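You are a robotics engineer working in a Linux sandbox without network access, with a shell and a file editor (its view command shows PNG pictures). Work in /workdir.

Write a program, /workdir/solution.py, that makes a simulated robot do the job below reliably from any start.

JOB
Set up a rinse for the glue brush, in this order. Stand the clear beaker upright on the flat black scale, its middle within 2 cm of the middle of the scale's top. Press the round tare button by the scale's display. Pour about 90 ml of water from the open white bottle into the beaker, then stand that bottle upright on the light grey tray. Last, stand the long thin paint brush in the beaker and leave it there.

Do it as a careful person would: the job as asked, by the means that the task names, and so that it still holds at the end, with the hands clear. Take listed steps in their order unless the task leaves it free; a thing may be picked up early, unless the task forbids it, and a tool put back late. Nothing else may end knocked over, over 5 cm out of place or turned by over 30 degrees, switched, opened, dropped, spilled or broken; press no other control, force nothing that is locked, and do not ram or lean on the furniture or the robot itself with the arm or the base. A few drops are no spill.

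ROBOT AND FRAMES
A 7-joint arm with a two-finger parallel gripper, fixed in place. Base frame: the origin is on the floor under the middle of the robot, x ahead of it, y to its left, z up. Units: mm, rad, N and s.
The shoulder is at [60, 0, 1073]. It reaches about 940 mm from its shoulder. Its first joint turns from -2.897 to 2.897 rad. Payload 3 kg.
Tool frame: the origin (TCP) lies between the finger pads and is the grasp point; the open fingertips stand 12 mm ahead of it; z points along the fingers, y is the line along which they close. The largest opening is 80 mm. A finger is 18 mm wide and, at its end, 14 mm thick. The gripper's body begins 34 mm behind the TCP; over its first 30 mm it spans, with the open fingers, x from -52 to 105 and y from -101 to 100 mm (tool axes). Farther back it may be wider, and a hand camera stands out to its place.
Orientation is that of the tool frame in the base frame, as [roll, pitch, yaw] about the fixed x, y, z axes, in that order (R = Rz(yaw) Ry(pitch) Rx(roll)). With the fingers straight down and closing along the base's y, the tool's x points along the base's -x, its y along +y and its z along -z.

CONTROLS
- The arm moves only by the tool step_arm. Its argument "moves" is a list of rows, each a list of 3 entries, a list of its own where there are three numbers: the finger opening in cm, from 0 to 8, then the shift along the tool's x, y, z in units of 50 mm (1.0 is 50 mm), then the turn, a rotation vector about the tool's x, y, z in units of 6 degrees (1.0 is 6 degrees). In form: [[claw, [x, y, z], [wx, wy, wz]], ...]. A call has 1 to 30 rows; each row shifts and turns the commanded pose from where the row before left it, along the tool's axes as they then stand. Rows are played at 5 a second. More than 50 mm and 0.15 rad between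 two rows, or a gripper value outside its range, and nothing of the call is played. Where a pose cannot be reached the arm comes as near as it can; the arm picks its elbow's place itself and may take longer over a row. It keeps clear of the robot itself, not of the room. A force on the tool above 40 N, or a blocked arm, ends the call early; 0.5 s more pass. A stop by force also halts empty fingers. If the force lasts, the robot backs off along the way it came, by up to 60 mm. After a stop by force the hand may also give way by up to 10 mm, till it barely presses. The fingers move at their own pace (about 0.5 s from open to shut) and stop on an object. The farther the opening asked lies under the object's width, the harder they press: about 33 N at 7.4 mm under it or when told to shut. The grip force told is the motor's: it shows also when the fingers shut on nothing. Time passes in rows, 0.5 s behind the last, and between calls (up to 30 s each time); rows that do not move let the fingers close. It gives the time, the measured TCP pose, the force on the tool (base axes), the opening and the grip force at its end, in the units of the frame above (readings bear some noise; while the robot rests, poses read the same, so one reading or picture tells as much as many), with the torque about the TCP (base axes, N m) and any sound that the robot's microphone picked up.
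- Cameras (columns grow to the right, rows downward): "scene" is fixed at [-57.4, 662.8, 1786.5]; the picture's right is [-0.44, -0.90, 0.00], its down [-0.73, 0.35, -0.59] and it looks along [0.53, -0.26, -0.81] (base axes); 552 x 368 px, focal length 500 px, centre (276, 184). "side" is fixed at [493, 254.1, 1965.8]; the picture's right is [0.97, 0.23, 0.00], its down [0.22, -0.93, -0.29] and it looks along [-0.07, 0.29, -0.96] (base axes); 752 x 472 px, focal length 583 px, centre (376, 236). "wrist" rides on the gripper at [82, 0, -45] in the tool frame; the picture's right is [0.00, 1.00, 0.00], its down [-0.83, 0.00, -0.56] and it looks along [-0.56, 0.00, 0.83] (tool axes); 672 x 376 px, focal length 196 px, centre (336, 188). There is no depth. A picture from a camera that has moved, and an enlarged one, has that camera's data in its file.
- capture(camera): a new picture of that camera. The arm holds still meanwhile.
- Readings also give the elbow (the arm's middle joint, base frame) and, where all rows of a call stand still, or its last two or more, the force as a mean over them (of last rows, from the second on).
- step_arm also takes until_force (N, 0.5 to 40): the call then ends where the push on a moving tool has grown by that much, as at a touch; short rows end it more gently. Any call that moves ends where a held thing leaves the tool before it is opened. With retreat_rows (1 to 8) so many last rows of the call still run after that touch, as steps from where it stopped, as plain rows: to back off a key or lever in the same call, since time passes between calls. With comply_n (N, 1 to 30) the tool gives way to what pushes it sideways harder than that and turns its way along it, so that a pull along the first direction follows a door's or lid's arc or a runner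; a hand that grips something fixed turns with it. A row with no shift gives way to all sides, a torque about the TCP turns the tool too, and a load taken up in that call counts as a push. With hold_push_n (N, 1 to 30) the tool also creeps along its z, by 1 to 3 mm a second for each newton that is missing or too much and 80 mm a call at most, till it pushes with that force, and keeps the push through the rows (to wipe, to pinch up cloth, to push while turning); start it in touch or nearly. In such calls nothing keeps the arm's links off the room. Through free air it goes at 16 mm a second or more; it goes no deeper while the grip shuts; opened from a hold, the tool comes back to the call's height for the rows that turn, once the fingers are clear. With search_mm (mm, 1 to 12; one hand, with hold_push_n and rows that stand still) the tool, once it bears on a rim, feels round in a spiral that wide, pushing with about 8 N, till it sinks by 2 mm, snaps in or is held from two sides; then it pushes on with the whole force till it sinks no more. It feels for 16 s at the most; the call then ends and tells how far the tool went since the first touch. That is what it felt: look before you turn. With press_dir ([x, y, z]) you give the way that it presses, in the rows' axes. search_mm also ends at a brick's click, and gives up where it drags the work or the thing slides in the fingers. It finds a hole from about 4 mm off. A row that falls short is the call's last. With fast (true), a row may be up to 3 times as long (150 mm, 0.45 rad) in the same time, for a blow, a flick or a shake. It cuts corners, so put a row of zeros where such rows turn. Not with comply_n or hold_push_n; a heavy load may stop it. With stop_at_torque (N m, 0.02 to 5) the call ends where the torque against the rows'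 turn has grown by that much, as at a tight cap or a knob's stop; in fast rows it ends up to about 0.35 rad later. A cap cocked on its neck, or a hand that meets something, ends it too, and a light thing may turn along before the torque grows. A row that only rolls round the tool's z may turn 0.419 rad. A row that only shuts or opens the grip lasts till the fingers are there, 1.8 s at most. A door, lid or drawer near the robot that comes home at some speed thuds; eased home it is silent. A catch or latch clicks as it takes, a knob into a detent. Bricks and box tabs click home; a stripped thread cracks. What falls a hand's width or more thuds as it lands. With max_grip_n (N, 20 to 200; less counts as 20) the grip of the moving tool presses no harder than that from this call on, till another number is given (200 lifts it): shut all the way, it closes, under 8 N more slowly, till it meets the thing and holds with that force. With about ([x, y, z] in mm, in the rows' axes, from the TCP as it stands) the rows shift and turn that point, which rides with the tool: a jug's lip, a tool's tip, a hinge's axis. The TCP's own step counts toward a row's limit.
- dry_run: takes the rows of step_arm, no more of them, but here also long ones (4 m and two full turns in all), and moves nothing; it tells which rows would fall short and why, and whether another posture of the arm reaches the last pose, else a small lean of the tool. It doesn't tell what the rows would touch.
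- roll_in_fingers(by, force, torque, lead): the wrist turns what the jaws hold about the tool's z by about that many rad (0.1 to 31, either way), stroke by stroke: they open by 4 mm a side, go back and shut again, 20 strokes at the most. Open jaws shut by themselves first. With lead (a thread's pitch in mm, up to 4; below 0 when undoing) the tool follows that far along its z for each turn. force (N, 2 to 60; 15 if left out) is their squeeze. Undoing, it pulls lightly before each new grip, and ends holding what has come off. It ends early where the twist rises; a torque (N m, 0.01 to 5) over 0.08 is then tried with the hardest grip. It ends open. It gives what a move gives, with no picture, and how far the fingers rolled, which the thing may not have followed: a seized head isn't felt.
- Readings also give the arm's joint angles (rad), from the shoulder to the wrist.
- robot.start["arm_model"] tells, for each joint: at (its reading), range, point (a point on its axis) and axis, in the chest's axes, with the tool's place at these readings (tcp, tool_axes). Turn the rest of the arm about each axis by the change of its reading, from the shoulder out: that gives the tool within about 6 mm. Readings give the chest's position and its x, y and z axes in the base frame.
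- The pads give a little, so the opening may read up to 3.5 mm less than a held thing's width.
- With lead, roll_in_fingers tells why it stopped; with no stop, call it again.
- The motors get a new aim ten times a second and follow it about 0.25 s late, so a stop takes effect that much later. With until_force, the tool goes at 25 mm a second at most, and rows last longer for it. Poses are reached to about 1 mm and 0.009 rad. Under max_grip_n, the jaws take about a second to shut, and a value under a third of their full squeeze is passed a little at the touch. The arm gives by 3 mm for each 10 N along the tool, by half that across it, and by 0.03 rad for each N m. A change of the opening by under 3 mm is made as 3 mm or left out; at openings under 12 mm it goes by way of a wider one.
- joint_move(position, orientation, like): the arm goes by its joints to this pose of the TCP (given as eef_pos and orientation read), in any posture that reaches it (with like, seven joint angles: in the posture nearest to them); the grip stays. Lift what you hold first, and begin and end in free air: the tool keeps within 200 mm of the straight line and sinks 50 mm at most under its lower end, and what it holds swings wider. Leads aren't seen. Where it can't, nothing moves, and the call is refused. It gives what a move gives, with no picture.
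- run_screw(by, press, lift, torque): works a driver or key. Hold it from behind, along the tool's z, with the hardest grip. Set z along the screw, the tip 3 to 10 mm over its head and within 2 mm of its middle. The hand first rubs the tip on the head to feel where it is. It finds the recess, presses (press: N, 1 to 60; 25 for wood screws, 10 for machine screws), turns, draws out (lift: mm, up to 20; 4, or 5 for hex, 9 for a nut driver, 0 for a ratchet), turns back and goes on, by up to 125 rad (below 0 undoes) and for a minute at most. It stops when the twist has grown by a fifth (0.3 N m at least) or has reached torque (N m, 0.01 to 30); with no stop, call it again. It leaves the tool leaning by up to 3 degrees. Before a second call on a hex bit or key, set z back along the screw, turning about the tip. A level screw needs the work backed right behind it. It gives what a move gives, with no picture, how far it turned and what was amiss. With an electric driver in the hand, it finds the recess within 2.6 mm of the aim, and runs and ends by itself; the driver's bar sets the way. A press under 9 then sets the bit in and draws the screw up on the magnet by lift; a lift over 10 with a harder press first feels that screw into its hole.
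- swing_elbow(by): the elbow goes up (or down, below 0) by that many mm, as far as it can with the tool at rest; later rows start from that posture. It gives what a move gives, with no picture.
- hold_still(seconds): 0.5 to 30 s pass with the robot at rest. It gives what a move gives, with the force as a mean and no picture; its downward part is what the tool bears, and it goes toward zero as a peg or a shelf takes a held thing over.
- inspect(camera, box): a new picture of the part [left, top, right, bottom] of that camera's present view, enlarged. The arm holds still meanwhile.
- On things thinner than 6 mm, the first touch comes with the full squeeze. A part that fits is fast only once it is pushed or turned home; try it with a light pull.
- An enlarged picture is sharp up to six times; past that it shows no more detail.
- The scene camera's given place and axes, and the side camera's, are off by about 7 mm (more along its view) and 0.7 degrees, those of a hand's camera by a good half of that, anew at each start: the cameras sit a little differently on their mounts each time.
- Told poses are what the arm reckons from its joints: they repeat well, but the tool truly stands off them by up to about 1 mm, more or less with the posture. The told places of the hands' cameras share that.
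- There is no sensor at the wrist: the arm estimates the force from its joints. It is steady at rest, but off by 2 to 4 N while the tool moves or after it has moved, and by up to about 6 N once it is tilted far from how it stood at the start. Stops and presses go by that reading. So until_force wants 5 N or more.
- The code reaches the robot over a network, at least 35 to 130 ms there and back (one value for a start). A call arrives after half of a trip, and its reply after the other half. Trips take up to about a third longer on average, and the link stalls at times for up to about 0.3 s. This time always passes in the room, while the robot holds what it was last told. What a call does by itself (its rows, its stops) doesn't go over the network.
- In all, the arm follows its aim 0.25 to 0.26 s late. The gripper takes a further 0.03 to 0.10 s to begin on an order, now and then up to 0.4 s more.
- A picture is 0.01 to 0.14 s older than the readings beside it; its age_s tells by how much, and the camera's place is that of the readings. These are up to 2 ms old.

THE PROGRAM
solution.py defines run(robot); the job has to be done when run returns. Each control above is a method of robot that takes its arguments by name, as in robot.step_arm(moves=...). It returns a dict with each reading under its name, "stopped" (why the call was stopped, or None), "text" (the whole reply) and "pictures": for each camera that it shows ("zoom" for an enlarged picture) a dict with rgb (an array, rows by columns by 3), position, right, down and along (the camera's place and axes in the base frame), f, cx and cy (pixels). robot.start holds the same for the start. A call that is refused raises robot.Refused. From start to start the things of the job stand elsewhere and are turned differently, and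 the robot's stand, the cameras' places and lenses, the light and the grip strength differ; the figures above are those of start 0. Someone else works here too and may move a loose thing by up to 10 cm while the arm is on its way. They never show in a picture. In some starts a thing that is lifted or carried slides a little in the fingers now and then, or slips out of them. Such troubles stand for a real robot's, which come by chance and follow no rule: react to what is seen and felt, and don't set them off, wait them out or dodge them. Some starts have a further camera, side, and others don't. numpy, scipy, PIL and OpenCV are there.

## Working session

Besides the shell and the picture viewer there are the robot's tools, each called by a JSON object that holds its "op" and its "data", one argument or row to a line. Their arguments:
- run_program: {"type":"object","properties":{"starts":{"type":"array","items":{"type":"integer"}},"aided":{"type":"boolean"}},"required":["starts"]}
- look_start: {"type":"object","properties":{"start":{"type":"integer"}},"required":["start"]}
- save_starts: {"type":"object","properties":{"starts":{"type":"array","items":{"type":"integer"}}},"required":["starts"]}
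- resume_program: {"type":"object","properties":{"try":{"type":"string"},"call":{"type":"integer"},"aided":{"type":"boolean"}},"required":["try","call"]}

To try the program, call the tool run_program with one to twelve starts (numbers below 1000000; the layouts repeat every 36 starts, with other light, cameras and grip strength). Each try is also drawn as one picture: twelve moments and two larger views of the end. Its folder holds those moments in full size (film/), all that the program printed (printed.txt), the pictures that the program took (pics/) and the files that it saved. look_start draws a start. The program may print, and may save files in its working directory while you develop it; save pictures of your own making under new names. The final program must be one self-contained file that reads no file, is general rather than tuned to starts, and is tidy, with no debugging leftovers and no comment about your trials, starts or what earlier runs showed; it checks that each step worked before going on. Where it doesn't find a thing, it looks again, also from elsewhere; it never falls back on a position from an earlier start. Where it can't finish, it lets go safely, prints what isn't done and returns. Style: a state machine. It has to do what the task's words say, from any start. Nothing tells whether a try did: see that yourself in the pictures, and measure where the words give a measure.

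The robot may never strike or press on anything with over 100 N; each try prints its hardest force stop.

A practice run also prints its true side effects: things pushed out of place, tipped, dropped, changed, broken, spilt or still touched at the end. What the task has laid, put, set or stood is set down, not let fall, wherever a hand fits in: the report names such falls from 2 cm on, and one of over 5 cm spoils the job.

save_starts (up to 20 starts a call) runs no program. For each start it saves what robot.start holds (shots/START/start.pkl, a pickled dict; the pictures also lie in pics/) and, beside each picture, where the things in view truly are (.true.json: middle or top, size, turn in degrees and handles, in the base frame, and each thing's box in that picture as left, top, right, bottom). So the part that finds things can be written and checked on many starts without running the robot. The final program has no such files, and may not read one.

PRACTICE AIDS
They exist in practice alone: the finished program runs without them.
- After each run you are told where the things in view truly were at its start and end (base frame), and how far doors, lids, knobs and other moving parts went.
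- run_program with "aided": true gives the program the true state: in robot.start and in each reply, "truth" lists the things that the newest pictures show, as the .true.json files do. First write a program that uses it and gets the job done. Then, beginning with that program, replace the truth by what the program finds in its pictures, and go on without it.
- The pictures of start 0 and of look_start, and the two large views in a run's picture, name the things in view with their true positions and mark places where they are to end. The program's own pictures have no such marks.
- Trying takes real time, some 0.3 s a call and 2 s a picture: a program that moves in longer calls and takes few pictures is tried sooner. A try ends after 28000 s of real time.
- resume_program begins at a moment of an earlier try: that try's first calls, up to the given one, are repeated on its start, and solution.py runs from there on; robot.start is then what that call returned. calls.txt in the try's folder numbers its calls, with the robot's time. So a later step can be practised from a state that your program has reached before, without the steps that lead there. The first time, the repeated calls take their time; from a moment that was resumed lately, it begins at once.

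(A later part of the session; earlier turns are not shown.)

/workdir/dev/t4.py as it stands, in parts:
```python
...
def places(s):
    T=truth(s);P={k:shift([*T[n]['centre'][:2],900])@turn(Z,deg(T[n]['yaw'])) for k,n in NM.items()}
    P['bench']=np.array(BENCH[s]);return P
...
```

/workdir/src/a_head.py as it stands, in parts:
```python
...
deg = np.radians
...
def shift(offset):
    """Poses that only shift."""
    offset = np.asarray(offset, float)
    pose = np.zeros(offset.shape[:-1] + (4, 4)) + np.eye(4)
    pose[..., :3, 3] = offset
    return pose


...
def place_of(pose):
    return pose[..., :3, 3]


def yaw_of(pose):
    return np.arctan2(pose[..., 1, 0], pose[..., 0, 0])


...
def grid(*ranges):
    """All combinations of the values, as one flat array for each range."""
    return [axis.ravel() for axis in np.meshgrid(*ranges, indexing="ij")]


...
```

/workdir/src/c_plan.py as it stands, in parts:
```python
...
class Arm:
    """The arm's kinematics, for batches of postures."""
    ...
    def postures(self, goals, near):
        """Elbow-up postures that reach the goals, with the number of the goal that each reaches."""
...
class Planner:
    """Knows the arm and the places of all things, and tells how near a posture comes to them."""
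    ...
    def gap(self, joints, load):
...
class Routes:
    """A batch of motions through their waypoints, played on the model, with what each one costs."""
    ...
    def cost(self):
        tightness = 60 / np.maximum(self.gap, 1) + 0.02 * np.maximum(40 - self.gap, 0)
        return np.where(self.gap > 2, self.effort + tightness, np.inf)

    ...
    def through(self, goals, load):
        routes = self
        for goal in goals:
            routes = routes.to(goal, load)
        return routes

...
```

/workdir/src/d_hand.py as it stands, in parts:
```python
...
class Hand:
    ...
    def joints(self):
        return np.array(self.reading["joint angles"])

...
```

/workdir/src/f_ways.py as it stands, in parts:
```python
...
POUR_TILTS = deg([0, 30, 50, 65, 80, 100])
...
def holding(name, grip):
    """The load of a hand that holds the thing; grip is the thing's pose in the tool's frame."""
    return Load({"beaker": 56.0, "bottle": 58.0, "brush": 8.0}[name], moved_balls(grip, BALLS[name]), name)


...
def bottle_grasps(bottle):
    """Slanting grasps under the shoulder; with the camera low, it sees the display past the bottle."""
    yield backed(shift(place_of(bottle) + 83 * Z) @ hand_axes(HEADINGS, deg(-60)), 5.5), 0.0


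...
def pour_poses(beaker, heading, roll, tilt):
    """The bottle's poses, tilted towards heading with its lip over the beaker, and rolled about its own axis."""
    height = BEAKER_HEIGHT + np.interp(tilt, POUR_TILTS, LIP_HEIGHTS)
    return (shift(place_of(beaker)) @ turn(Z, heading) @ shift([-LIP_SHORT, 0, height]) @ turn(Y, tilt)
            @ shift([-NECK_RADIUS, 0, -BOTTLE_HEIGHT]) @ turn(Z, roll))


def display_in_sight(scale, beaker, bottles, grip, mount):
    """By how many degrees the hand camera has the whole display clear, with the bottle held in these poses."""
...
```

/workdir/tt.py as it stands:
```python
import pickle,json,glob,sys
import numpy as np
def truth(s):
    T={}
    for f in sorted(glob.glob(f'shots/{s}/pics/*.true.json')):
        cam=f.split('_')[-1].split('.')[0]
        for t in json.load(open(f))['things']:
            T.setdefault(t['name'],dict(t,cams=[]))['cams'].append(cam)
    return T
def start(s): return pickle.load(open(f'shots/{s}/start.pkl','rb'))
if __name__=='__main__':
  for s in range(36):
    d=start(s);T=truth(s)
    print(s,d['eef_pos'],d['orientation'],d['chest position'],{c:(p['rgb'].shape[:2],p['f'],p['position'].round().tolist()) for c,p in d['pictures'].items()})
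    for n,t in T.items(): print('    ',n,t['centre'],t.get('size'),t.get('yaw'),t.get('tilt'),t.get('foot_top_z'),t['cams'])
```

```bash
cd /workdir; cat > dev/t6.py <<'E'
exec(open('dev/t4.py').read().split("if __name__")[0])
np.set_printoptions(precision=2,suppress=True,linewidth=200)
for s in map(int,sys.argv[1:]):
    st=start(s);P=places(s);pl=Planner(Arm(st),P);q=np.array(st['joint angles'])
    spot=place_of(P['scale'])+18*Z;P['beaker']=shift(spot)
    grasps,_=next(bottle_grasps(P['bottle']));grip=np.linalg.inv(grasps[0])@shift(place_of(P['bottle']))
    headings, rolls = grid(deg(np.arange(0, 360, 7.5)), deg([-60, -45, -30, 30, 45, 60]))
    sight = np.min([display_in_sight(P['scale'],P['beaker'], pour_poses(P['beaker'], headings, rolls, tilt), grip, mount) for tilt in deg([68, 80, 92])], 0)
    good=sight>1;headings,rolls,sight=headings[good],rolls[good],sight[good]
    tools=[pour_poses(P['beaker'],headings,rolls,t)@np.linalg.inv(grip) for t in POUR_TILTS]
    qq,w=pl.arm.postures(tools[0],q);r=Routes(pl,qq,qq,tools[0][w,None],np.full(len(w),500.),np.zeros(len(w)))
    r=r.through([t[w] for t in tools[1:]],holding('bottle',grip))
    print(s,'options',good.sum(),'postures',len(w),'ok',np.isfinite(r.cost).sum(),'scale',spot,np.degrees(yaw_of(P['scale'])))
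    for i in np.argsort(r.cost)[:7]: print('  ',np.degrees([headings[w[i]],rolls[w[i]]]),sight[w[i]].round(),r.cost[i].round(1),r.gap[i].round(),r.first[i],r.joints[i])
E
python3 dev/t6.py 1 2 21 32
```

```text
1 options 8 postures 2 ok 0 scale [667. 343. 918.] -12.0
   [37.5 60. ] 1.0 inf -50.0 [ 0.98  0.92 -0.45  0.82 -0.58  1.95  1.95] [ 1.16  1.16 -0.54  1.22 -1.21  2.16  0.57]
   [37.5 60. ] 1.0 inf -58.0 [ 1.18  1.05 -0.96  0.85 -0.21  1.88  1.82] [ 1.36  1.32 -0.9   1.24 -0.93  1.98  0.48]Traceback (most recent call last):
  File "/workdir/dev/t6.py", line 12, in <module>
    r=r.through([t[w] for t in tools[1:]],holding('bottle',grip))
  File "<string>", line 344, in through
  File "<string>", line 329, in to
  File "<string>", line 80, in between
    return umr_maximum(a, axis, None, out, keepdims, initial, where)
ValueError: zero-size array to reduction operation maximum which has no identity
```

```bash
cd /workdir; ls -la . src dev; cat src/a_head.py src/b_things.py
```

```text
.:
total 40
drwxr-xr-x  8 agent agent 4096 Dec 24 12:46 .
drwxr-xr-x 22 root  root  4096 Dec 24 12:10 ..
drwxr-xr-x  2 agent agent 4096 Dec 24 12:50 dev
drwxr-xr-x  2 agent agent 4096 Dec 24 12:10 pics
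drwxr-xr-x 12 agent agent 4096 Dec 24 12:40 runs
drwxr-xr-x 38 agent agent 4096 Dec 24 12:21 shots
-rw-r--r--  1 agent agent 3192 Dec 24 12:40 solution.py
drwxr-xr-x  2 agent agent 4096 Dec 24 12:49 src
drwxr-xr-x  3 agent agent 4096 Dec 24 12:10 start0
-rw-r--r--  1 agent agent  733 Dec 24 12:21 tt.py

dev:
total 80
drwxr-xr-x 2 agent agent 4096 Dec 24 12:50 .
drwxr-xr-x 8 agent agent 4096 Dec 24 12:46 ..
-rw-r--r-- 1 agent agent 1344 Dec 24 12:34 arm.py
-rw-r--r-- 1 agent agent 2470 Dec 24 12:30 base.py
-rw-r--r-- 1 agent agent 5954 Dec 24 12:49 bench.pkl
-rw-r--r-- 1 agent agent 2905 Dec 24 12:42 cal1.py
-rw-r--r-- 1 agent agent  961 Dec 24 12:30 e1.py
-rw-r--r-- 1 agent agent 1041 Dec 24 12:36 e2.py
-rw-r--r-- 1 agent agent  722 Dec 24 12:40 e3.py
-rw-r--r-- 1 agent agent  566 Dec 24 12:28 mont.py
-rw-r--r-- 1 agent agent 1000 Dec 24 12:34 t1.py
-rw-r--r-- 1 agent agent  640 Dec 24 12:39 t2.py
-rw-r--r-- 1 agent agent 2652 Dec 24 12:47 t3.py
-rw-r--r-- 1 agent agent 2797 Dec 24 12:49 t4.py
-rw-r--r-- 1 agent agent 1132 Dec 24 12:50 t5.py
-rw-r--r-- 1 agent agent 1283 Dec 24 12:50 t6.py
-rw-r--r-- 1 agent agent 1192 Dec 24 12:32 v1.py
-rw-r--r-- 1 agent agent  614 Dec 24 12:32 v2.py
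-rw-r--r-- 1 agent agent  893 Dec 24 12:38 v3.py

src:
total 40
drwxr-xr-x 2 agent agent 4096 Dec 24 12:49 .
drwxr-xr-x 8 agent agent 4096 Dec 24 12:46 ..
-rw-r--r-- 1 agent agent 3142 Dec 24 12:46 a_head.py
-rw-r--r-- 1 agent agent 3107 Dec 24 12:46 b_things.py
-rw-r--r-- 1 agent agent 9084 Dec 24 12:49 c_plan.py
-rw-r--r-- 1 agent agent 2782 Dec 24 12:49 d_hand.py
-rw-r--r-- 1 agent agent 7806 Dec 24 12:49 f_ways.py
"""Set up a rinse for the glue brush.

A state machine stands the beaker on the scale, tares it, pours 90 ml from the
bottle by the scale's display, stands the bottle on the tray and leans the brush
in the beaker.  Things are found by matching their outlines in the hand camera's
pictures; every motion is first played through on a model of the arm and bench.

Units are mm, rad, N and g.  Poses are 4 x 4 matrices in the base frame, often in
batches.  A thing's frame lies in the middle of its foot, with z up.
"""
from dataclasses import dataclass, field

import cv2
import numpy as np
from scipy import fft
from scipy.optimize import least_squares
from scipy.spatial.transform import Rotation

deg = np.radians
X, Y, Z = np.eye(3)

BENCH_Z = 900.0
WANTED_GRAMS = 90.0
OPEN, SHUT = 80.0, 0.0


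class Trouble(Exception):
    """A step didn't work out."""


# ------------------------------------------------------------------ geometry

def shift(offset):
    """Poses that only shift."""
    offset = np.asarray(offset, float)
    pose = np.zeros(offset.shape[:-1] + (4, 4)) + np.eye(4)
    pose[..., :3, 3] = offset
    return pose


def spin(vector):
    """Poses that only turn, by these rotation vectors."""
    vector = np.asarray(vector, float)
    pose = shift(np.zeros(vector.shape))
    matrices = Rotation.from_rotvec(vector.reshape(-1, 3)).as_matrix()
    pose[..., :3, :3] = matrices.reshape(vector.shape + (3,))
    return pose


def turn(axis, angle):
    return spin(np.multiply.outer(angle, axis))


def slide(axis, length):
    return shift(np.multiply.outer(length, axis))


def place_of(pose):
    return pose[..., :3, 3]


def yaw_of(pose):
    return np.arctan2(pose[..., 1, 0], pose[..., 0, 0])


def apply(pose, points):
    """Points (M x 3) of the pose's own frame, in the frame that it is given in."""
    return np.asarray(points, float) @ np.swapaxes(pose[..., :3, :3], -1, -2) + pose[..., None, :3, 3]


def rotation_between(start, end):
    """The rotation vector, in start's axes, that leads to end."""
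    relative = np.swapaxes(start[..., :3, :3], -1, -2) @ end[..., :3, :3]
    return Rotation.from_matrix(relative.reshape(-1, 3, 3)).as_rotvec().reshape(relative.shape[:-1])


def between(start, end, mm, rad):
    """Poses on the straight way from start to end, in steps no longer than given."""
    way, vector = place_of(end) - place_of(start), rotation_between(start, end)
    count = int(np.ceil(max(1.0, length(way).max() / mm, length(vector).max() / rad)))
    return [shift(way * k / count) @ start @ spin(vector * k / count) for k in range(1, count + 1)]


def length(vectors):
    return np.linalg.norm(vectors, axis=-1)


def unit(vectors):
    return vectors / np.maximum(length(vectors), 1e-9)[..., None]


def grid(*ranges):
    """All combinations of the values, as one flat array for each range."""
    return [axis.ravel() for axis in np.meshgrid(*ranges, indexing="ij")]


def hand_axes(heading, tilt):
    """The tool with its camera on the side of heading, and its fingers tilted that way from straight down."""
    return turn(Z, heading) @ turn(Y, -np.asarray(tilt)) @ turn(X, np.pi)


# ------------------------------------------------------- what the things are like

BEAKER_HEIGHT, BEAKER_RADIUS = 75.0, 27.5
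BOTTLE_HEIGHT, NECK_RADIUS = 148.0, 12.0
BRUSH_HALF, BRUSH_AXIS = 112.5, 5.0
SCALE_TOP, TRAY_FLOOR = 18.0, 4.0
TARE_BUTTON = np.array([55.0, -86.0, 21.0])
DISPLAY_MIDDLE, DISPLAY_HALF = np.array([0.0, -86.0, 18.3]), np.array([30.0, 12.0])

# Upright prisms to keep clear of: x, y, half length, half width, rounding, top.
# The bench's frame lies under the stop button of its control panel.
SOLIDS = {
    "beaker": [(0, 0, 0, 0, 30, 75)],
    "bottle": [(0, 0, 0, 0, 30, 115), (0, 0, 0, 0, 17, 148)],
    "scale": [(0, 0, 67, 92, 18, 19)],
    "tray": [(0, 0, 64, 39, 4, 11)],
    "brush": [(0, 0, 108, 0, 5, 10)],
    "bench": [(-100, 50, 156, 86, 0, 46), (-100, 30, 135, 32, 14, 60), (0, 0, 0, 0, 19, 71),
              (210, 209, 101, 92, 0, 111), (210, 172, 45, 0, 18, 125), (210, 98, 36, 14, 8, 50),
              (-40, 265, 140, 55, 0, 115), (546, -218, 0, 0, 17, 17),
              (150, 600, 600, 260, 0, 260), (-700, 350, 410, 330, 0, 330)],
}

# Balls that stand for a thing while it is held: x, y, z, radius.
FOOT_RING = [(np.cos(a), np.sin(a)) for a in deg(np.arange(0, 360, 45))]
BALLS = {
    "beaker": np.array([(22 * c, 22 * s, z, 7) for c, s in FOOT_RING for z in (7, 68)] + [(0, 0, 37, 29)]),
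    "bottle": np.array([(23 * c, 23 * s, 7, 7) for c, s in FOOT_RING]
                       + [(0, 0, z, 30) for z in (30, 50, 70, 85, 97)]
                       + [(0, 0, 114, 20), (0, 0, 130, 15.5), (0, 0, 141, 13.5)]),
    "brush": np.array([(x, 0, BRUSH_AXIS, 5) for x in np.linspace(-108, 108, 13)]),
}

HAND_BALLS = np.array(
    [(0, y, z, 21) for y in np.linspace(-80, 80, 7) for z in (-55, -92)]
    + [(x, y, -40, 6) for x in (-14, 14) for y in np.linspace(-94, 94, 9)]
    + [(-40, y, z, 14) for y in (-6, 6) for z in (-55, -70)]
    + [(90, 0, -68, 25), (55, 0, -86, 10), (0, 0, -138, 47), (-50, -50, -130, 27), (0, 85, -115, 20)])


def finger_balls(opening):
    return np.array([(x, side * (opening / 2 + y), z, radius) for side in (-1, 1)
                     for x, y, z, radius in ((-3, 7, 5, 7.5), (3, 7, 5, 7.5), (0, 9, -8, 9), (0, 17, -24, 11))])


def moved_balls(pose, balls):
    centres = apply(pose, balls[:, :3])
    return np.concatenate([centres, np.broadcast_to(balls[:, 3:], centres.shape[:-1] + (1,))], -1)


def gap_to_solids(balls, poses):
    """The least distance from each set of balls (N x M x 4) to the solids of the named things."""
    balls = balls.astype(np.float32)
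    gap = np.full(len(balls), 500.0)
    for name, pose in poses.items():
        local = apply(np.linalg.inv(pose), balls[..., :3]).astype(np.float32)
        for x, y, half_x, half_y, rounding, top in SOLIDS[name]:
            aside = np.hypot(np.maximum(abs(local[..., 0] - x) - half_x, 0),
                             np.maximum(abs(local[..., 1] - y) - half_y, 0)) - rounding
            distance = np.hypot(np.maximum(aside, 0), np.maximum(local[..., 2] - top, 0))
            gap = np.minimum(gap, (distance - balls[..., 3]).min(1))
    return gap
```

```bash
cd /workdir; cat src/c_plan.py src/d_hand.py
```

```text
# ---------------------------------------------------------------- planning

class Arm:
    """The arm's kinematics, for batches of postures."""

    def __init__(self, start):
        model = start["arm_model"]
        chest = shift(start["chest position"])
        chest[:3, :3] = np.transpose(start["chest axes"])
        self.at = np.array(model["at"])
        self.low, self.high = np.transpose(model["range"])
        self.points = apply(chest, model["point"])
        self.axes = unit(np.array(model["axis"]) @ chest[:3, :3].T)
        self.crosses = [np.cross(np.eye(3), axis) for axis in self.axes]
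        self.tool = shift(model["tcp"])
        self.tool[:3, :3] = Rotation.from_matrix(np.transpose(model["tool_axes"])).as_matrix()
        self.tool = chest @ self.tool
        self.shoulder = self.points[0]

    def forward(self, joints):
        """The tool's poses, and a point and the axis of each joint."""
        frame = shift(np.zeros((len(joints), 3)))
        points, axes = [], []
        for point, axis, cross, angle in zip(self.points, self.axes, self.crosses, (joints - self.at).T):
            points.append(frame[:, :3, :3] @ point + place_of(frame))
            axes.append(frame[:, :3, :3] @ axis)
            angle = angle[:, None, None]
            frame[:, :3, :3] = frame[:, :3, :3] @ (np.eye(3) + np.sin(angle) * cross
                                                   + (1 - np.cos(angle)) * (cross @ cross))
            frame[:, :3, 3] = points[-1] - frame[:, :3, :3] @ point
        return frame @ self.tool, np.stack(points, 1), np.stack(axes, 1)

    def approach(self, joints, goals, rounds):
        """Steps to the goals by the least joint motion, as the arm itself does; also tells the miss."""
        for _ in range(rounds):
            tool, points, axes = self.forward(joints)
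            miss = np.concatenate([(place_of(goals) - place_of(tool)) / 300,
                                   (tool[:, :3, :3] @ rotation_between(tool, goals)[..., None])[..., 0]], 1)
            effect = np.concatenate([np.cross(axes, place_of(tool)[:, None] - points) / 300, axes], 2)
            normal = np.swapaxes(effect, 1, 2) @ effect + 4e-4 * np.eye(6)
            step = (effect @ np.linalg.solve(normal, miss[..., None]))[..., 0]
            step /= np.maximum(abs(step).max(1, keepdims=True) / 0.5, 1)
            joints = np.clip(joints + step, self.low, self.high)
        return joints, length(miss)

    def postures(self, goals, near):
        """Elbow-up postures that reach the goals, with the number of the goal that each reaches."""
        swing, forearm, wrist = grid((-0.7, 0.0, 0.7), (-1.6, 0.0, 1.6), (-2.6, 0.6))
        seeds = np.stack([swing, 0.3 + 0 * swing, -swing, 1.8 + 0 * swing, forearm, 1 + 0 * swing, wrist], 1)
        which = np.repeat(np.arange(len(goals)), len(seeds) + 1)
        joints = np.tile(np.vstack([seeds, near]), (len(goals), 1))
        offset = place_of(goals)[which] - self.shoulder
        fresh = np.arange(len(joints)) % (len(seeds) + 1) < len(seeds)
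        joints[fresh, 0] += np.arctan2(offset[fresh, 1], offset[fresh, 0])
        joints, miss = self.approach(joints, goals[which], 22)
        elbow = self.forward(joints)[1][:, 3]
        good = (miss < 2e-3) & (elbow[:, 2] > self.shoulder[2] + 60) & (self.room(joints) > 0.1)
        _, first = np.unique(np.c_[which, np.round(joints[:, 4:] / 0.5)][good], axis=0, return_index=True)
        return joints[good][first], which[good][first]

    def room(self, joints):
        """How far the tightest joint is from the end of its range."""
        return np.minimum(joints - self.low, self.high - joints).min(-1)

    def balls(self, joints):
        """The tool's poses, and balls that stand for the forearm, the wrist and the hand."""
        tool, points, axes = self.forward(joints)
        elbow, wrist, across, out = points[:, 3], points[:, 5], axes[:, 5], tool[:, :3, 2]
        head = place_of(tool) - 207 * out
        centres = [elbow, wrist - 240 * axes[:, 4], wrist - 140 * axes[:, 4] + 70 * across,
                   wrist + 60 * across, wrist, (wrist + head) / 2, head + 10 * out, head - 38 * out]
        radii = np.broadcast_to([[70], [65], [45], [62], [58], [50], [50], [50]], (len(joints), 8, 1))
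        links = np.concatenate([np.stack(centres, 1), radii], 2)
        return tool, np.concatenate([links, moved_balls(tool, HAND_BALLS)], 1)


@dataclass
class Load:
    """What the hand's tip is like on a leg of a route."""
    opening: float = OPEN
    held: np.ndarray = field(default_factory=lambda: np.zeros((0, 4)))
    target: str = ""        # the thing that is handled: no obstacle at all
    touches: tuple = ()     # what the fingers and the held thing may touch

    def touching(self, *names):
        return Load(self.opening, self.held, self.target, names)


class Planner:
    """Knows the arm and the places of all things, and tells how near a posture comes to them."""

    def __init__(self, arm, places):
        self.arm, self.places = arm, places

    def gap(self, joints, load):
        tool, body = self.arm.balls(joints)
        tip = moved_balls(tool, np.vstack([finger_balls(load.opening), load.held]))
        others = {name: pose for name, pose in self.places.items() if name != load.target}
        gaps = [gap_to_solids(body, others), (body[..., 2] - body[..., 3]).min(1) - BENCH_Z,
                gap_to_solids(tip, {name: pose for name, pose in others.items() if name not in load.touches})]
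        if "top" not in load.touches:
            gaps.append((tip[..., 2] - tip[..., 3]).min(1) - BENCH_Z)
        outer = np.concatenate([body[:, 3:], tip], 1)
        gaps.append((length(outer[..., :2] - self.arm.shoulder[:2]) - outer[..., 3]).min(1) - 130)
        return np.min(gaps, 0)

    def from_here(self, joints, pose):
        """The one route that is where the arm is."""
        return Routes(self, joints[None], joints[None], pose[None, None], np.full(1, 500.0), np.zeros(1))

    def from_anywhere(self, goals, joints):
        """Routes that begin at the goals in any posture, with the number of each one's goal."""
        postures, which = self.arm.postures(goals, joints)
        if not len(which):
            raise Trouble("the place is out of reach")
        way = postures - joints
        gap = np.min([self.gap(joints + share * way, Load()) for share in np.linspace(0.2, 1, 5)], 0)
        effort = 0.3 * abs(way).max(1) + 0.08 * abs(way).sum(1)
        return Routes(self, postures, postures, goals[which, None], gap - 15, effort), which


@dataclass
class Routes:
    """A batch of motions through their waypoints, played on the model, with what each one costs."""
    planner: Planner
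    first: np.ndarray       # the joints at the first waypoint
    joints: np.ndarray      # and at the last
    poses: np.ndarray
    gap: np.ndarray         # the least clearance on the way
    effort: np.ndarray

    def __len__(self):
        return len(self.joints)

    def __getitem__(self, which):
        return Routes(self.planner, self.first[which], self.joints[which], self.poses[which],
                      self.gap[which], self.effort[which])

    @property
    def cost(self):
        tightness = 60 / np.maximum(self.gap, 1) + 0.02 * np.maximum(40 - self.gap, 0)
        return np.where(self.gap > 2, self.effort + tightness, np.inf)

    def best(self, count=1):
        order = np.argsort(self.cost)[:count]
        order = order[np.isfinite(self.cost[order])]
        if not len(order):
            raise Trouble("no clear way was found")
        return self[order]

    def fork(self, count):
        """Each route count times, with the number of each copy."""
        routes, copies = grid(np.arange(len(self)), np.arange(count))
        return self[routes], copies

    def charged(self, effort):
        return Routes(self.planner, self.first, self.joints, self.poses, self.gap, self.effort + effort)

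    def to(self, goals, load):
        """The routes, led on straight to the goals."""
        arm = self.planner.arm
        goals = np.broadcast_to(goals, self.poses[:, -1].shape)
        joints, gap, effort = self.joints, self.gap, self.effort
        steps = between(self.poses[:, -1], goals, 35, 0.2)
        for pose in steps:
            reached, miss = arm.approach(joints, pose, 3)
            stride, room = abs(reached - joints).max(1), arm.room(reached)
            effort = effort + 0.25 * stride + 8 * np.maximum(0.35 - room, 0) ** 2 / len(steps)
            effort = np.where((miss > 0.01) | (stride > 0.45) | (room < 0.05), np.inf, effort)
            joints = reached
            gap = np.minimum(gap, self.planner.gap(joints, load))
        effort = effort + 3 * np.maximum(0.9 - joints[:, 3], 0)
        return Routes(self.planner, self.first, joints, np.concatenate([self.poses, goals[:, None]], 1), gap, effort)


    def through(self, goals, load):
        routes = self
        for goal in goals:
            routes = routes.to(goal, load)
        return routes

    @property
    def last(self):
        return self.poses[:, -1]


# ------------------------------------------------------------------- moving

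class Hand:
    """Moves the tool, and keeps the pose that it was last told to take."""

    def __init__(self, robot):
        self.robot = robot
        self.reading = robot.start
        self.aim = self.pose
        self.opening = OPEN

    @property
    def pose(self):
        pose = shift(self.reading["eef_pos"])
        pose[:3, :3] = Rotation.from_euler("xyz", self.reading["orientation"]).as_matrix()
        return pose

    @property
    def joints(self):
        return np.array(self.reading["joint angles"])

    @property
    def width(self):
        return self.reading["gripper_width"]

    def play(self, rows, aim, **options):
        """Plays the rows that lead to aim; tells whether the tool got there."""
        self.reading = self.robot.step_arm(moves=rows, **options)
        arrived = (not self.reading["stopped"] and length(place_of(self.pose) - place_of(aim)) < 6
                   and length(rotation_between(self.pose, aim)) < 0.05)
        self.aim = aim if arrived else self.pose
        return arrived

    def run(self, goals, mm, rad, **options):
        """Goes straight from goal to goal; tells whether it got to the last one."""
        poses = [self.aim]
        for goal in goals:
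            poses += between(poses[-1], goal, mm, rad)
        rows = [[self.opening / 10, (place_of(np.linalg.inv(a) @ b) / 50).tolist(),
                 (rotation_between(a, b) / deg(6)).tolist()] for a, b in zip(poses, poses[1:])]
        return all(self.play(rows[i:i + 30], poses[min(i + 30, len(rows))], **options)
                   for i in range(0, len(rows), 30))

    def move(self, *goals, mm=35.0, rad=0.13):
        if not self.run(goals, mm, rad):
            raise Trouble(f"the arm stopped short ({self.reading['stopped']})")

    def feel(self, goal, force, mm=1.5):
        """Creeps towards the goal till it meets something; tells whether it did."""
        return not self.run([goal], mm, 0.05, until_force=force)

    def grip(self, opening):
        self.opening = opening
        self.play([[opening / 10, [0, 0, 0], [0, 0, 0]]] * 2, self.aim)

    def swing_to(self, pose, joints):
        """Goes by the joints to the pose, in that posture."""
        orientation = Rotation.from_matrix(pose[:3, :3]).as_euler("xyz")
        try:
            self.reading = self.robot.joint_move(position=place_of(pose).tolist(),
                                                 orientation=orientation.tolist(), like=joints.tolist())
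        except self.robot.Refused as refusal:
            raise Trouble(f"the arm can't swing there ({refusal})")
        self.aim = self.pose

    def wait(self, seconds):
        self.reading = self.robot.hold_still(seconds=seconds)
```

```bash
cd /workdir; cat src/f_ways.py dev/t4.py dev/base.py tt.py
```

```text
# ---------------------------------------------------------- ways to do each step

TRAVEL_Z = 1210.0
HEADINGS = deg(np.arange(0, 360, 15))
STAND_OFF = 110.0
POUR_TILTS = deg([0, 30, 50, 65, 80, 100])
LIP_HEIGHTS = [173, 105, 58, 30, 18, 18]    # over the beaker's rim, at these tilts
LIP_SHORT = 8.0                             # of the beaker's middle, as the stream arcs forward
BRUSH_LEANS = deg([18, 28])                 # going in, and as it is let go


def raised(poses, mm):
    return slide(Z, mm) @ poses


def backed(poses, mm):
    return poses @ slide(Z, -np.asarray(mm))


def aloft(planner, poses):
    """The poses, brought to where the arm can swing freely."""
    offset = (place_of(poses) - planner.arm.shoulder) * [1, 1, 0]
    high = poses.copy()
    high[..., :3, 3] = planner.arm.shoulder + unit(offset) * np.clip(length(offset), 400, 560)[..., None]
    high[..., 2, 3] = np.maximum(TRAVEL_Z, poses[..., 2, 3])
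    return high


def holding(name, grip):
    """The load of a hand that holds the thing; grip is the thing's pose in the tool's frame."""
    return Load({"beaker": 56.0, "bottle": 58.0, "brush": 8.0}[name], moved_balls(grip, BALLS[name]), name)


def reach_for(planner, joints, name, grasps, load):
    """Routes from aloft, by way of a stand-off, to these grasps; with the number of each one's grasp."""
    near = backed(grasps, STAND_OFF)
    routes, which = planner.from_anywhere(aloft(planner, near), joints)
    return routes.to(near[which], Load(load.opening)).to(grasps[which], load), which


def beaker_grasps(beaker):
    """Grasps round the beaker under its rim, one batch for each tilt of the fingers, with its drawback."""
    for tilt, depth in ((0, 22), (18, 20), (-18, 20), (33, 15), (-33, 15)):
        yield shift(place_of(beaker) + (BEAKER_HEIGHT - depth) * Z) @ hand_axes(HEADINGS, deg(tilt)), abs(tilt) / 60


def bottle_grasps(bottle):
    """Slanting grasps under the shoulder; with the camera low, it sees the display past the bottle."""
    yield backed(shift(place_of(bottle) + 83 * Z) @ hand_axes(HEADINGS, deg(-60)), 5.5), 0.0


def brush_grasps(brush):
    """Grasps across the handle with the fingers slanting towards the bristles."""
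    for heading, tilt, drawback in ((0, 25, 0.0), (180, -18, 0.2), (0, 10, 0.3), (180, -5, 0.5), (0, -10, 0.8)):
        height = 1 + 12 * np.cos(deg(tilt)) + 9 * abs(np.sin(deg(tilt)))
        along = -25 - 8 * np.sin(deg(abs(tilt)))
        yield (brush @ shift([along, 0, height]) @ hand_axes(deg(heading), deg(tilt)))[None], drawback


def stand_on(routes, name, grip, spot, support):
    """Routes that carry the upright thing to the spot, stand it there and draw back."""
    load = holding(name, grip)
    headings, heights = grid(HEADINGS, (45.0, 110.0, 175.0))
    routes, copy = routes.fork(len(headings))
    standing = shift(spot) @ turn(Z, headings[copy]) @ np.linalg.inv(grip)
    above = raised(standing, heights[copy] + BENCH_Z - spot[2])
    level = routes.last.copy()
    level[:, 2, 3] = above[:, 2, 3]
    routes = routes.charged(heights[copy] / 150).to(level, load.touching("top")).to(above, load)
    routes = routes.to(standing, load.touching("top", support))
    return routes.to(backed(standing, STAND_OFF), Load(target=name, touches=(support,)))


def pour_poses(beaker, heading, roll, tilt):
    """The bottle's poses, tilted towards heading with its lip over the beaker, and rolled about its own axis."""
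    height = BEAKER_HEIGHT + np.interp(tilt, POUR_TILTS, LIP_HEIGHTS)
    return (shift(place_of(beaker)) @ turn(Z, heading) @ shift([-LIP_SHORT, 0, height]) @ turn(Y, tilt)
            @ shift([-NECK_RADIUS, 0, -BOTTLE_HEIGHT]) @ turn(Z, roll))


def display_in_sight(scale, beaker, bottles, grip, mount):
    """By how many degrees the hand camera has the whole display clear, with the bottle held in these poses."""
    tools = bottles @ np.linalg.inv(grip)
    corners = apply(scale, DISPLAY_MIDDLE + np.c_[np.transpose(grid((-0.9, 0, 0.9), (-0.9, 0.9))) * DISPLAY_HALF,
                                                  np.zeros(6)])
    local = apply(np.linalg.inv(tools @ mount), corners)
    in_frame = (deg([59, 43]) - np.arctan2(abs(local[..., :2]), local[..., 2:])).min((1, 2))
    balls = np.concatenate([moved_balls(bottles, BALLS["bottle"]),
                            moved_balls(tools, np.vstack([finger_balls(58), HAND_BALLS[:32]])),
                            moved_balls(beaker + 0 * bottles, BALLS["beaker"])], 1)
    eye = place_of(tools @ mount)[:, None]
    apart = np.arccos(np.clip(unit(corners - eye) @ np.swapaxes(unit(balls[..., :3] - eye), 1, 2), -1, 1))
    covers = np.arcsin(np.minimum(balls[..., 3] / length(balls[..., :3] - eye), 1))
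    return np.degrees(np.minimum(in_frame, (apart - covers[:, None]).min((1, 2))))


def pour_from(routes, grip, scale, beaker, mount):
    """Routes that carry the bottle over the beaker and tilt it, with each one's heading and roll."""
    headings, rolls = grid(deg(np.arange(0, 360, 7.5)), deg([-60, -45, -30, 30, 45, 60]))
    sight = np.min([display_in_sight(scale, beaker, pour_poses(beaker, headings, rolls, tilt), grip, mount)
                    for tilt in deg([68, 80, 92])], 0)
    good = np.argsort(-sight)[:16]
    routes, copy = routes.fork(len(good))
    headings, rolls, sight = headings[good][copy], rolls[good][copy], sight[good][copy]
    tools = [pour_poses(beaker, headings, rolls, tilt) @ np.linalg.inv(grip) for tilt in POUR_TILTS]
    level = routes.last.copy()
    level[:, 2, 3] = tools[0][:, 2, 3]
    load = holding("bottle", grip)
    routes = routes.charged(0.4 * np.maximum(7 - sight, 0)).to(level, load.touching("top", "tray")).to(tools[0], load)
    tilted = routes.through(tools[1:], load)
    return Routes(routes.planner, routes.first, routes.joints, routes.poses, tilted.gap, tilted.effort), headings, rolls


def brush_poses(beaker, heading, lean, drawn):
    """The brush's poses across the beaker's middle, bristles down and towards heading, drawn out by so much."""
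    floor = 3.5
    middle = (BEAKER_HEIGHT + floor) / 2
    return (shift(place_of(beaker) + middle * Z) @ turn(Z, heading) @ turn(Y, np.pi / 2 - lean)
            @ shift([(middle - floor - 2) / np.cos(lean) - BRUSH_HALF - drawn, 0, -BRUSH_AXIS]))


def lean_in(routes, grip, beaker):
    """Routes that bring the brush over the beaker, dip it in, lean it on the rim and draw back."""
    load = holding("brush", grip)
    routes, copy = routes.fork(len(HEADINGS))
    tool = np.linalg.inv(grip)
    above = brush_poses(beaker, HEADINGS[copy], BRUSH_LEANS[0], 120) @ tool
    level = routes.last.copy()
    level[:, 2, 3] = 1130
    routes = routes.to(level, load.touching("top", "bench", "tray", "scale")).to(above, load)
    inside = [brush_poses(beaker, HEADINGS[copy], lean, 0) @ tool for lean in BRUSH_LEANS]
    routes = routes.through(inside, load.touching("top", "beaker", "scale"))
    return routes.to(backed(inside[-1], 80), Load(40.0, target="brush"))


def plan_pick(planner, joints, name, grasp_sets, onward):
    """The best route to a grasp of the thing from which the rest of its errand can be done."""
    opening = 40.0 if name == "brush" else OPEN
    load = Load(opening, target=name, touches=("top",))
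    found = []
    for grasps, drawback in grasp_sets:
        try:
            routes = reach_for(planner, joints, name, grasps, load)[0].charged(drawback).best(10)
            upright = planner.places[name] if name == "brush" else shift(place_of(planner.places[name]))
            grip = np.linalg.inv(grasps[0]) @ upright
            found.append(onward(routes, grip).best())
        except Trouble:
            continue
    if not found:
        raise Trouble(f"there is no clear way to take the {name}")
    return min(found, key=lambda route: route.cost[0])

import sys,time;sys.path.insert(0,'dev');sys.path.insert(0,'.')
exec(''.join(open('src/'+f).read() for f in ['a_head.py','b_things.py','c_plan.py','f_ways.py']))
from tt import truth,start
np.set_printoptions(precision=1,suppress=True,linewidth=200)
NM={'beaker':'beaker','scale':'bench scale','bottle':'rinse water bottle','tray':'parts tray','brush':'small paint brush'}
def places(s):
    T=truth(s);P={k:shift([*T[n]['centre'][:2],900])@turn(Z,deg(T[n]['yaw'])) for k,n in NM.items()}
    P['bench']=np.array(BENCH[s]);return P
import pickle,os
def bench(s):
    # bench frame from the red button in the side picture, snapped to the stand's 50 mm grid
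    p=start(s)['pictures']['side'];im=p['rgb'].astype(int);m=((im[...,0]>im[...,1]*1.9)&(im[...,0]>im[...,2]*1.7)&(im[...,0]>100)).astype(np.uint8)
    n,l,st,c=cv2.connectedComponentsWithStats(m);best=None
    yaw=-90 if s==25 else -45;ref=np.array([648,245,900.]) if s==25 else np.array([320,737.5,900])
    for k in np.argsort(-st[1:,4])[:4]+1:
        d=p['along']+p['right']*(c[k,0]-p['cx'])/p['f']+p['down']*(c[k,1]-p['cy'])/p['f'];w=p['position']+d*(970-p['position'][2])/d[2]
        B=shift(ref)@turn(Z,deg(yaw));loc=apply(np.linalg.inv(B),[w])[0]
        if abs(loc[:2]).max()<180: return B@shift([*(np.round(loc[:2]/50)*50),0])
if os.path.exists('dev/bench.pkl'): BENCH=pickle.load(open('dev/bench.pkl','rb'))
else:
    BENCH={s:bench(s) for s in range(36)};print({s:None if b is None else b[:2,3] for s,b in BENCH.items()});pickle.dump(BENCH,open('dev/bench.pkl','wb'))
mount=np.eye(4);mount[:3,:3]=np.array([[0,1,0],[-.826,0,-.563],[-.563,0,.826]]).T;mount[:3,3]=[86,0,-52]
def hd(T): return f"h{np.degrees(np.arctan2(T[0,1],-T[1,1])*-1 if 0 else np.arctan2(T[0,1],-T[1,1])):.0f} t{np.degrees(np.arctan2(T[2,0],-T[2,2])):.0f}"
if __name__=='__main__':
  for s in map(int,sys.argv[1:]) if len(sys.argv)>1 else range(36):
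    if BENCH[s] is None: print(s,'no bench');continue
    st=start(s);P=places(s);pl=Planner(Arm(st),P);q=np.array(st['joint angles']);out=[]
    spot=place_of(P['scale'])+18*Z;tray=place_of(P['tray'])+4*Z
    def bot(r,g):
        r=pour_from(r,g,P['scale'],P['beaker'],mount)[0].best(6)
        return stand_on(r,'bottle',g,tray,'tray')
    for name,gs,on,dest in [('beaker',beaker_grasps,lambda r,g:stand_on(r[:3],'beaker',g,spot,'scale'),spot),('bottle',bottle_grasps,bot,tray),('brush',brush_grasps,lambda r,g:lean_in(r,g,P['beaker']),None)]:
        t=time.time()
        try:
            r=plan_pick(pl,q,name,gs(P[name]),on);out.append(f"{name} c{r.cost[0]:.1f} gap{r.gap[0]:.0f} {hd(r.poses[0,2])}>{hd(r.poses[0,-1])} {time.time()-t:.0f}s");q=r.first[0]
        except Trouble as e: out.append(f'{name} FAIL')
        if dest is not None: P[name]=shift(dest)
    print(s,' | '.join(out),flush=True)
import numpy as np, time, pickle, cv2
from scipy.spatial.transform import Rotation as Rot
def Rof(r): return Rot.from_euler('xyz', r['orientation']).as_matrix()
def toolR(yaw, pitch=0.0):
    z=np.array([0,0,-1.]); x=np.array([np.cos(yaw),np.sin(yaw),0]); y=np.cross(z,x)
    return np.stack([x,y,z],1)@Rot.from_rotvec([0,pitch,0]).as_matrix()
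def rows(p0,R0,p1,R1,claw,mm=40,rad=0.12):
    rv=Rot.from_matrix(R0.T@R1).as_rotvec()
    n=int(max(1,np.ceil(np.linalg.norm(p1-p0)/mm),np.ceil(np.linalg.norm(rv)/rad)))
    out=[];R=R0
    for i in range(n):
        out.append([claw,(R.T@(p1-p0)/n/50).tolist(),(rv/n/np.radians(6)).tolist()])
        R=R@Rot.from_rotvec(rv/n).as_matrix()
    return out
def proj(pic,P):
    d=np.asarray(P,float)-pic['position'];w=d@pic['along']
    return np.stack([pic['cx']+pic['f']*(d@pic['right'])/w,pic['cy']+pic['f']*(d@pic['down'])/w],-1)
class B:
    def __init__(s,robot):
        s.robot=robot;s.r=robot.start;s.pics=dict(robot.start['pictures']);s.claw=8;s.log=[]
        s.T={t['name']:t for t in robot.start.get('truth',[])}
    @property
    def p(s): return np.array(s.r['eef_pos'])
    @property
    def R(s): return Rof(s.r)
    def show(s,tag=''):
        r=s.r;print(tag,'t',r['t'],r['eef_pos'],r['orientation'],'F',r['contact_force'],'M',r['moment'],'w',r['gripper_width'],r['grip_force'],'q',r['joint angles'],r['stopped'],[l for l in r['text'].splitlines() if ':' not in l or 'sound' in l])
    def go(s,p,R=None,claw=None,mm=40,rad=0.12,still=0,**k):
        if claw is not None: s.claw=claw
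        if R is None: R=s.R
        rs=rows(s.p,s.R,np.array(p,float),R,s.claw,mm,rad)+[[s.claw,[0,0,0],[0,0,0]]]*still
        for i in range(0,len(rs),30):
            s.r=s.robot.step_arm(moves=rs[i:i+30],**k)
            if s.r['stopped']: break
        s.show('go')
    def jm(s,p,R,like=None):
        k={} if like is None else {'like':list(map(float,like))}
        s.r=s.robot.joint_move(position=list(map(float,p)),orientation=Rot.from_matrix(R).as_euler('xyz').tolist(),**k);s.show('jm')
    def cap(s,cam):
        c=s.robot.capture(camera=cam);s.pics[cam]=c['pictures'][cam]
        s.T.update({t['name']:t for t in c.get('truth',[])});return s.pics[cam]
    def zoom(s,cam,P,k):
        pic=s.pics[cam];H,W=pic['rgb'].shape[:2];u,v=proj(pic,P);a,b=W/k/2,H/k/2
        u=np.clip(u,a,W-a);v=np.clip(v,b,H-b)
        return s.robot.inspect(camera=cam,box=[int(u-a),int(v-b),int(u+a),int(v+b)])['pictures']['zoom']
import pickle,json,glob,sys
import numpy as np
def truth(s):
    T={}
    for f in sorted(glob.glob(f'shots/{s}/pics/*.true.json')):
        cam=f.split('_')[-1].split('.')[0]
        for t in json.load(open(f))['things']:
            T.setdefault(t['name'],dict(t,cams=[]))['cams'].append(cam)
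    return T
def start(s): return pickle.load(open(f'shots/{s}/start.pkl','rb'))
if __name__=='__main__':
  for s in range(36):
    d=start(s);T=truth(s)
    print(s,d['eef_pos'],d['orientation'],d['chest position'],{c:(p['rgb'].shape[:2],p['f'],p['position'].round().tolist()) for c,p in d['pictures'].items()})
    for n,t in T.items(): print('    ',n,t['centre'],t.get('size'),t.get('yaw'),t.get('tilt'),t.get('foot_top_z'),t['cams'])
```

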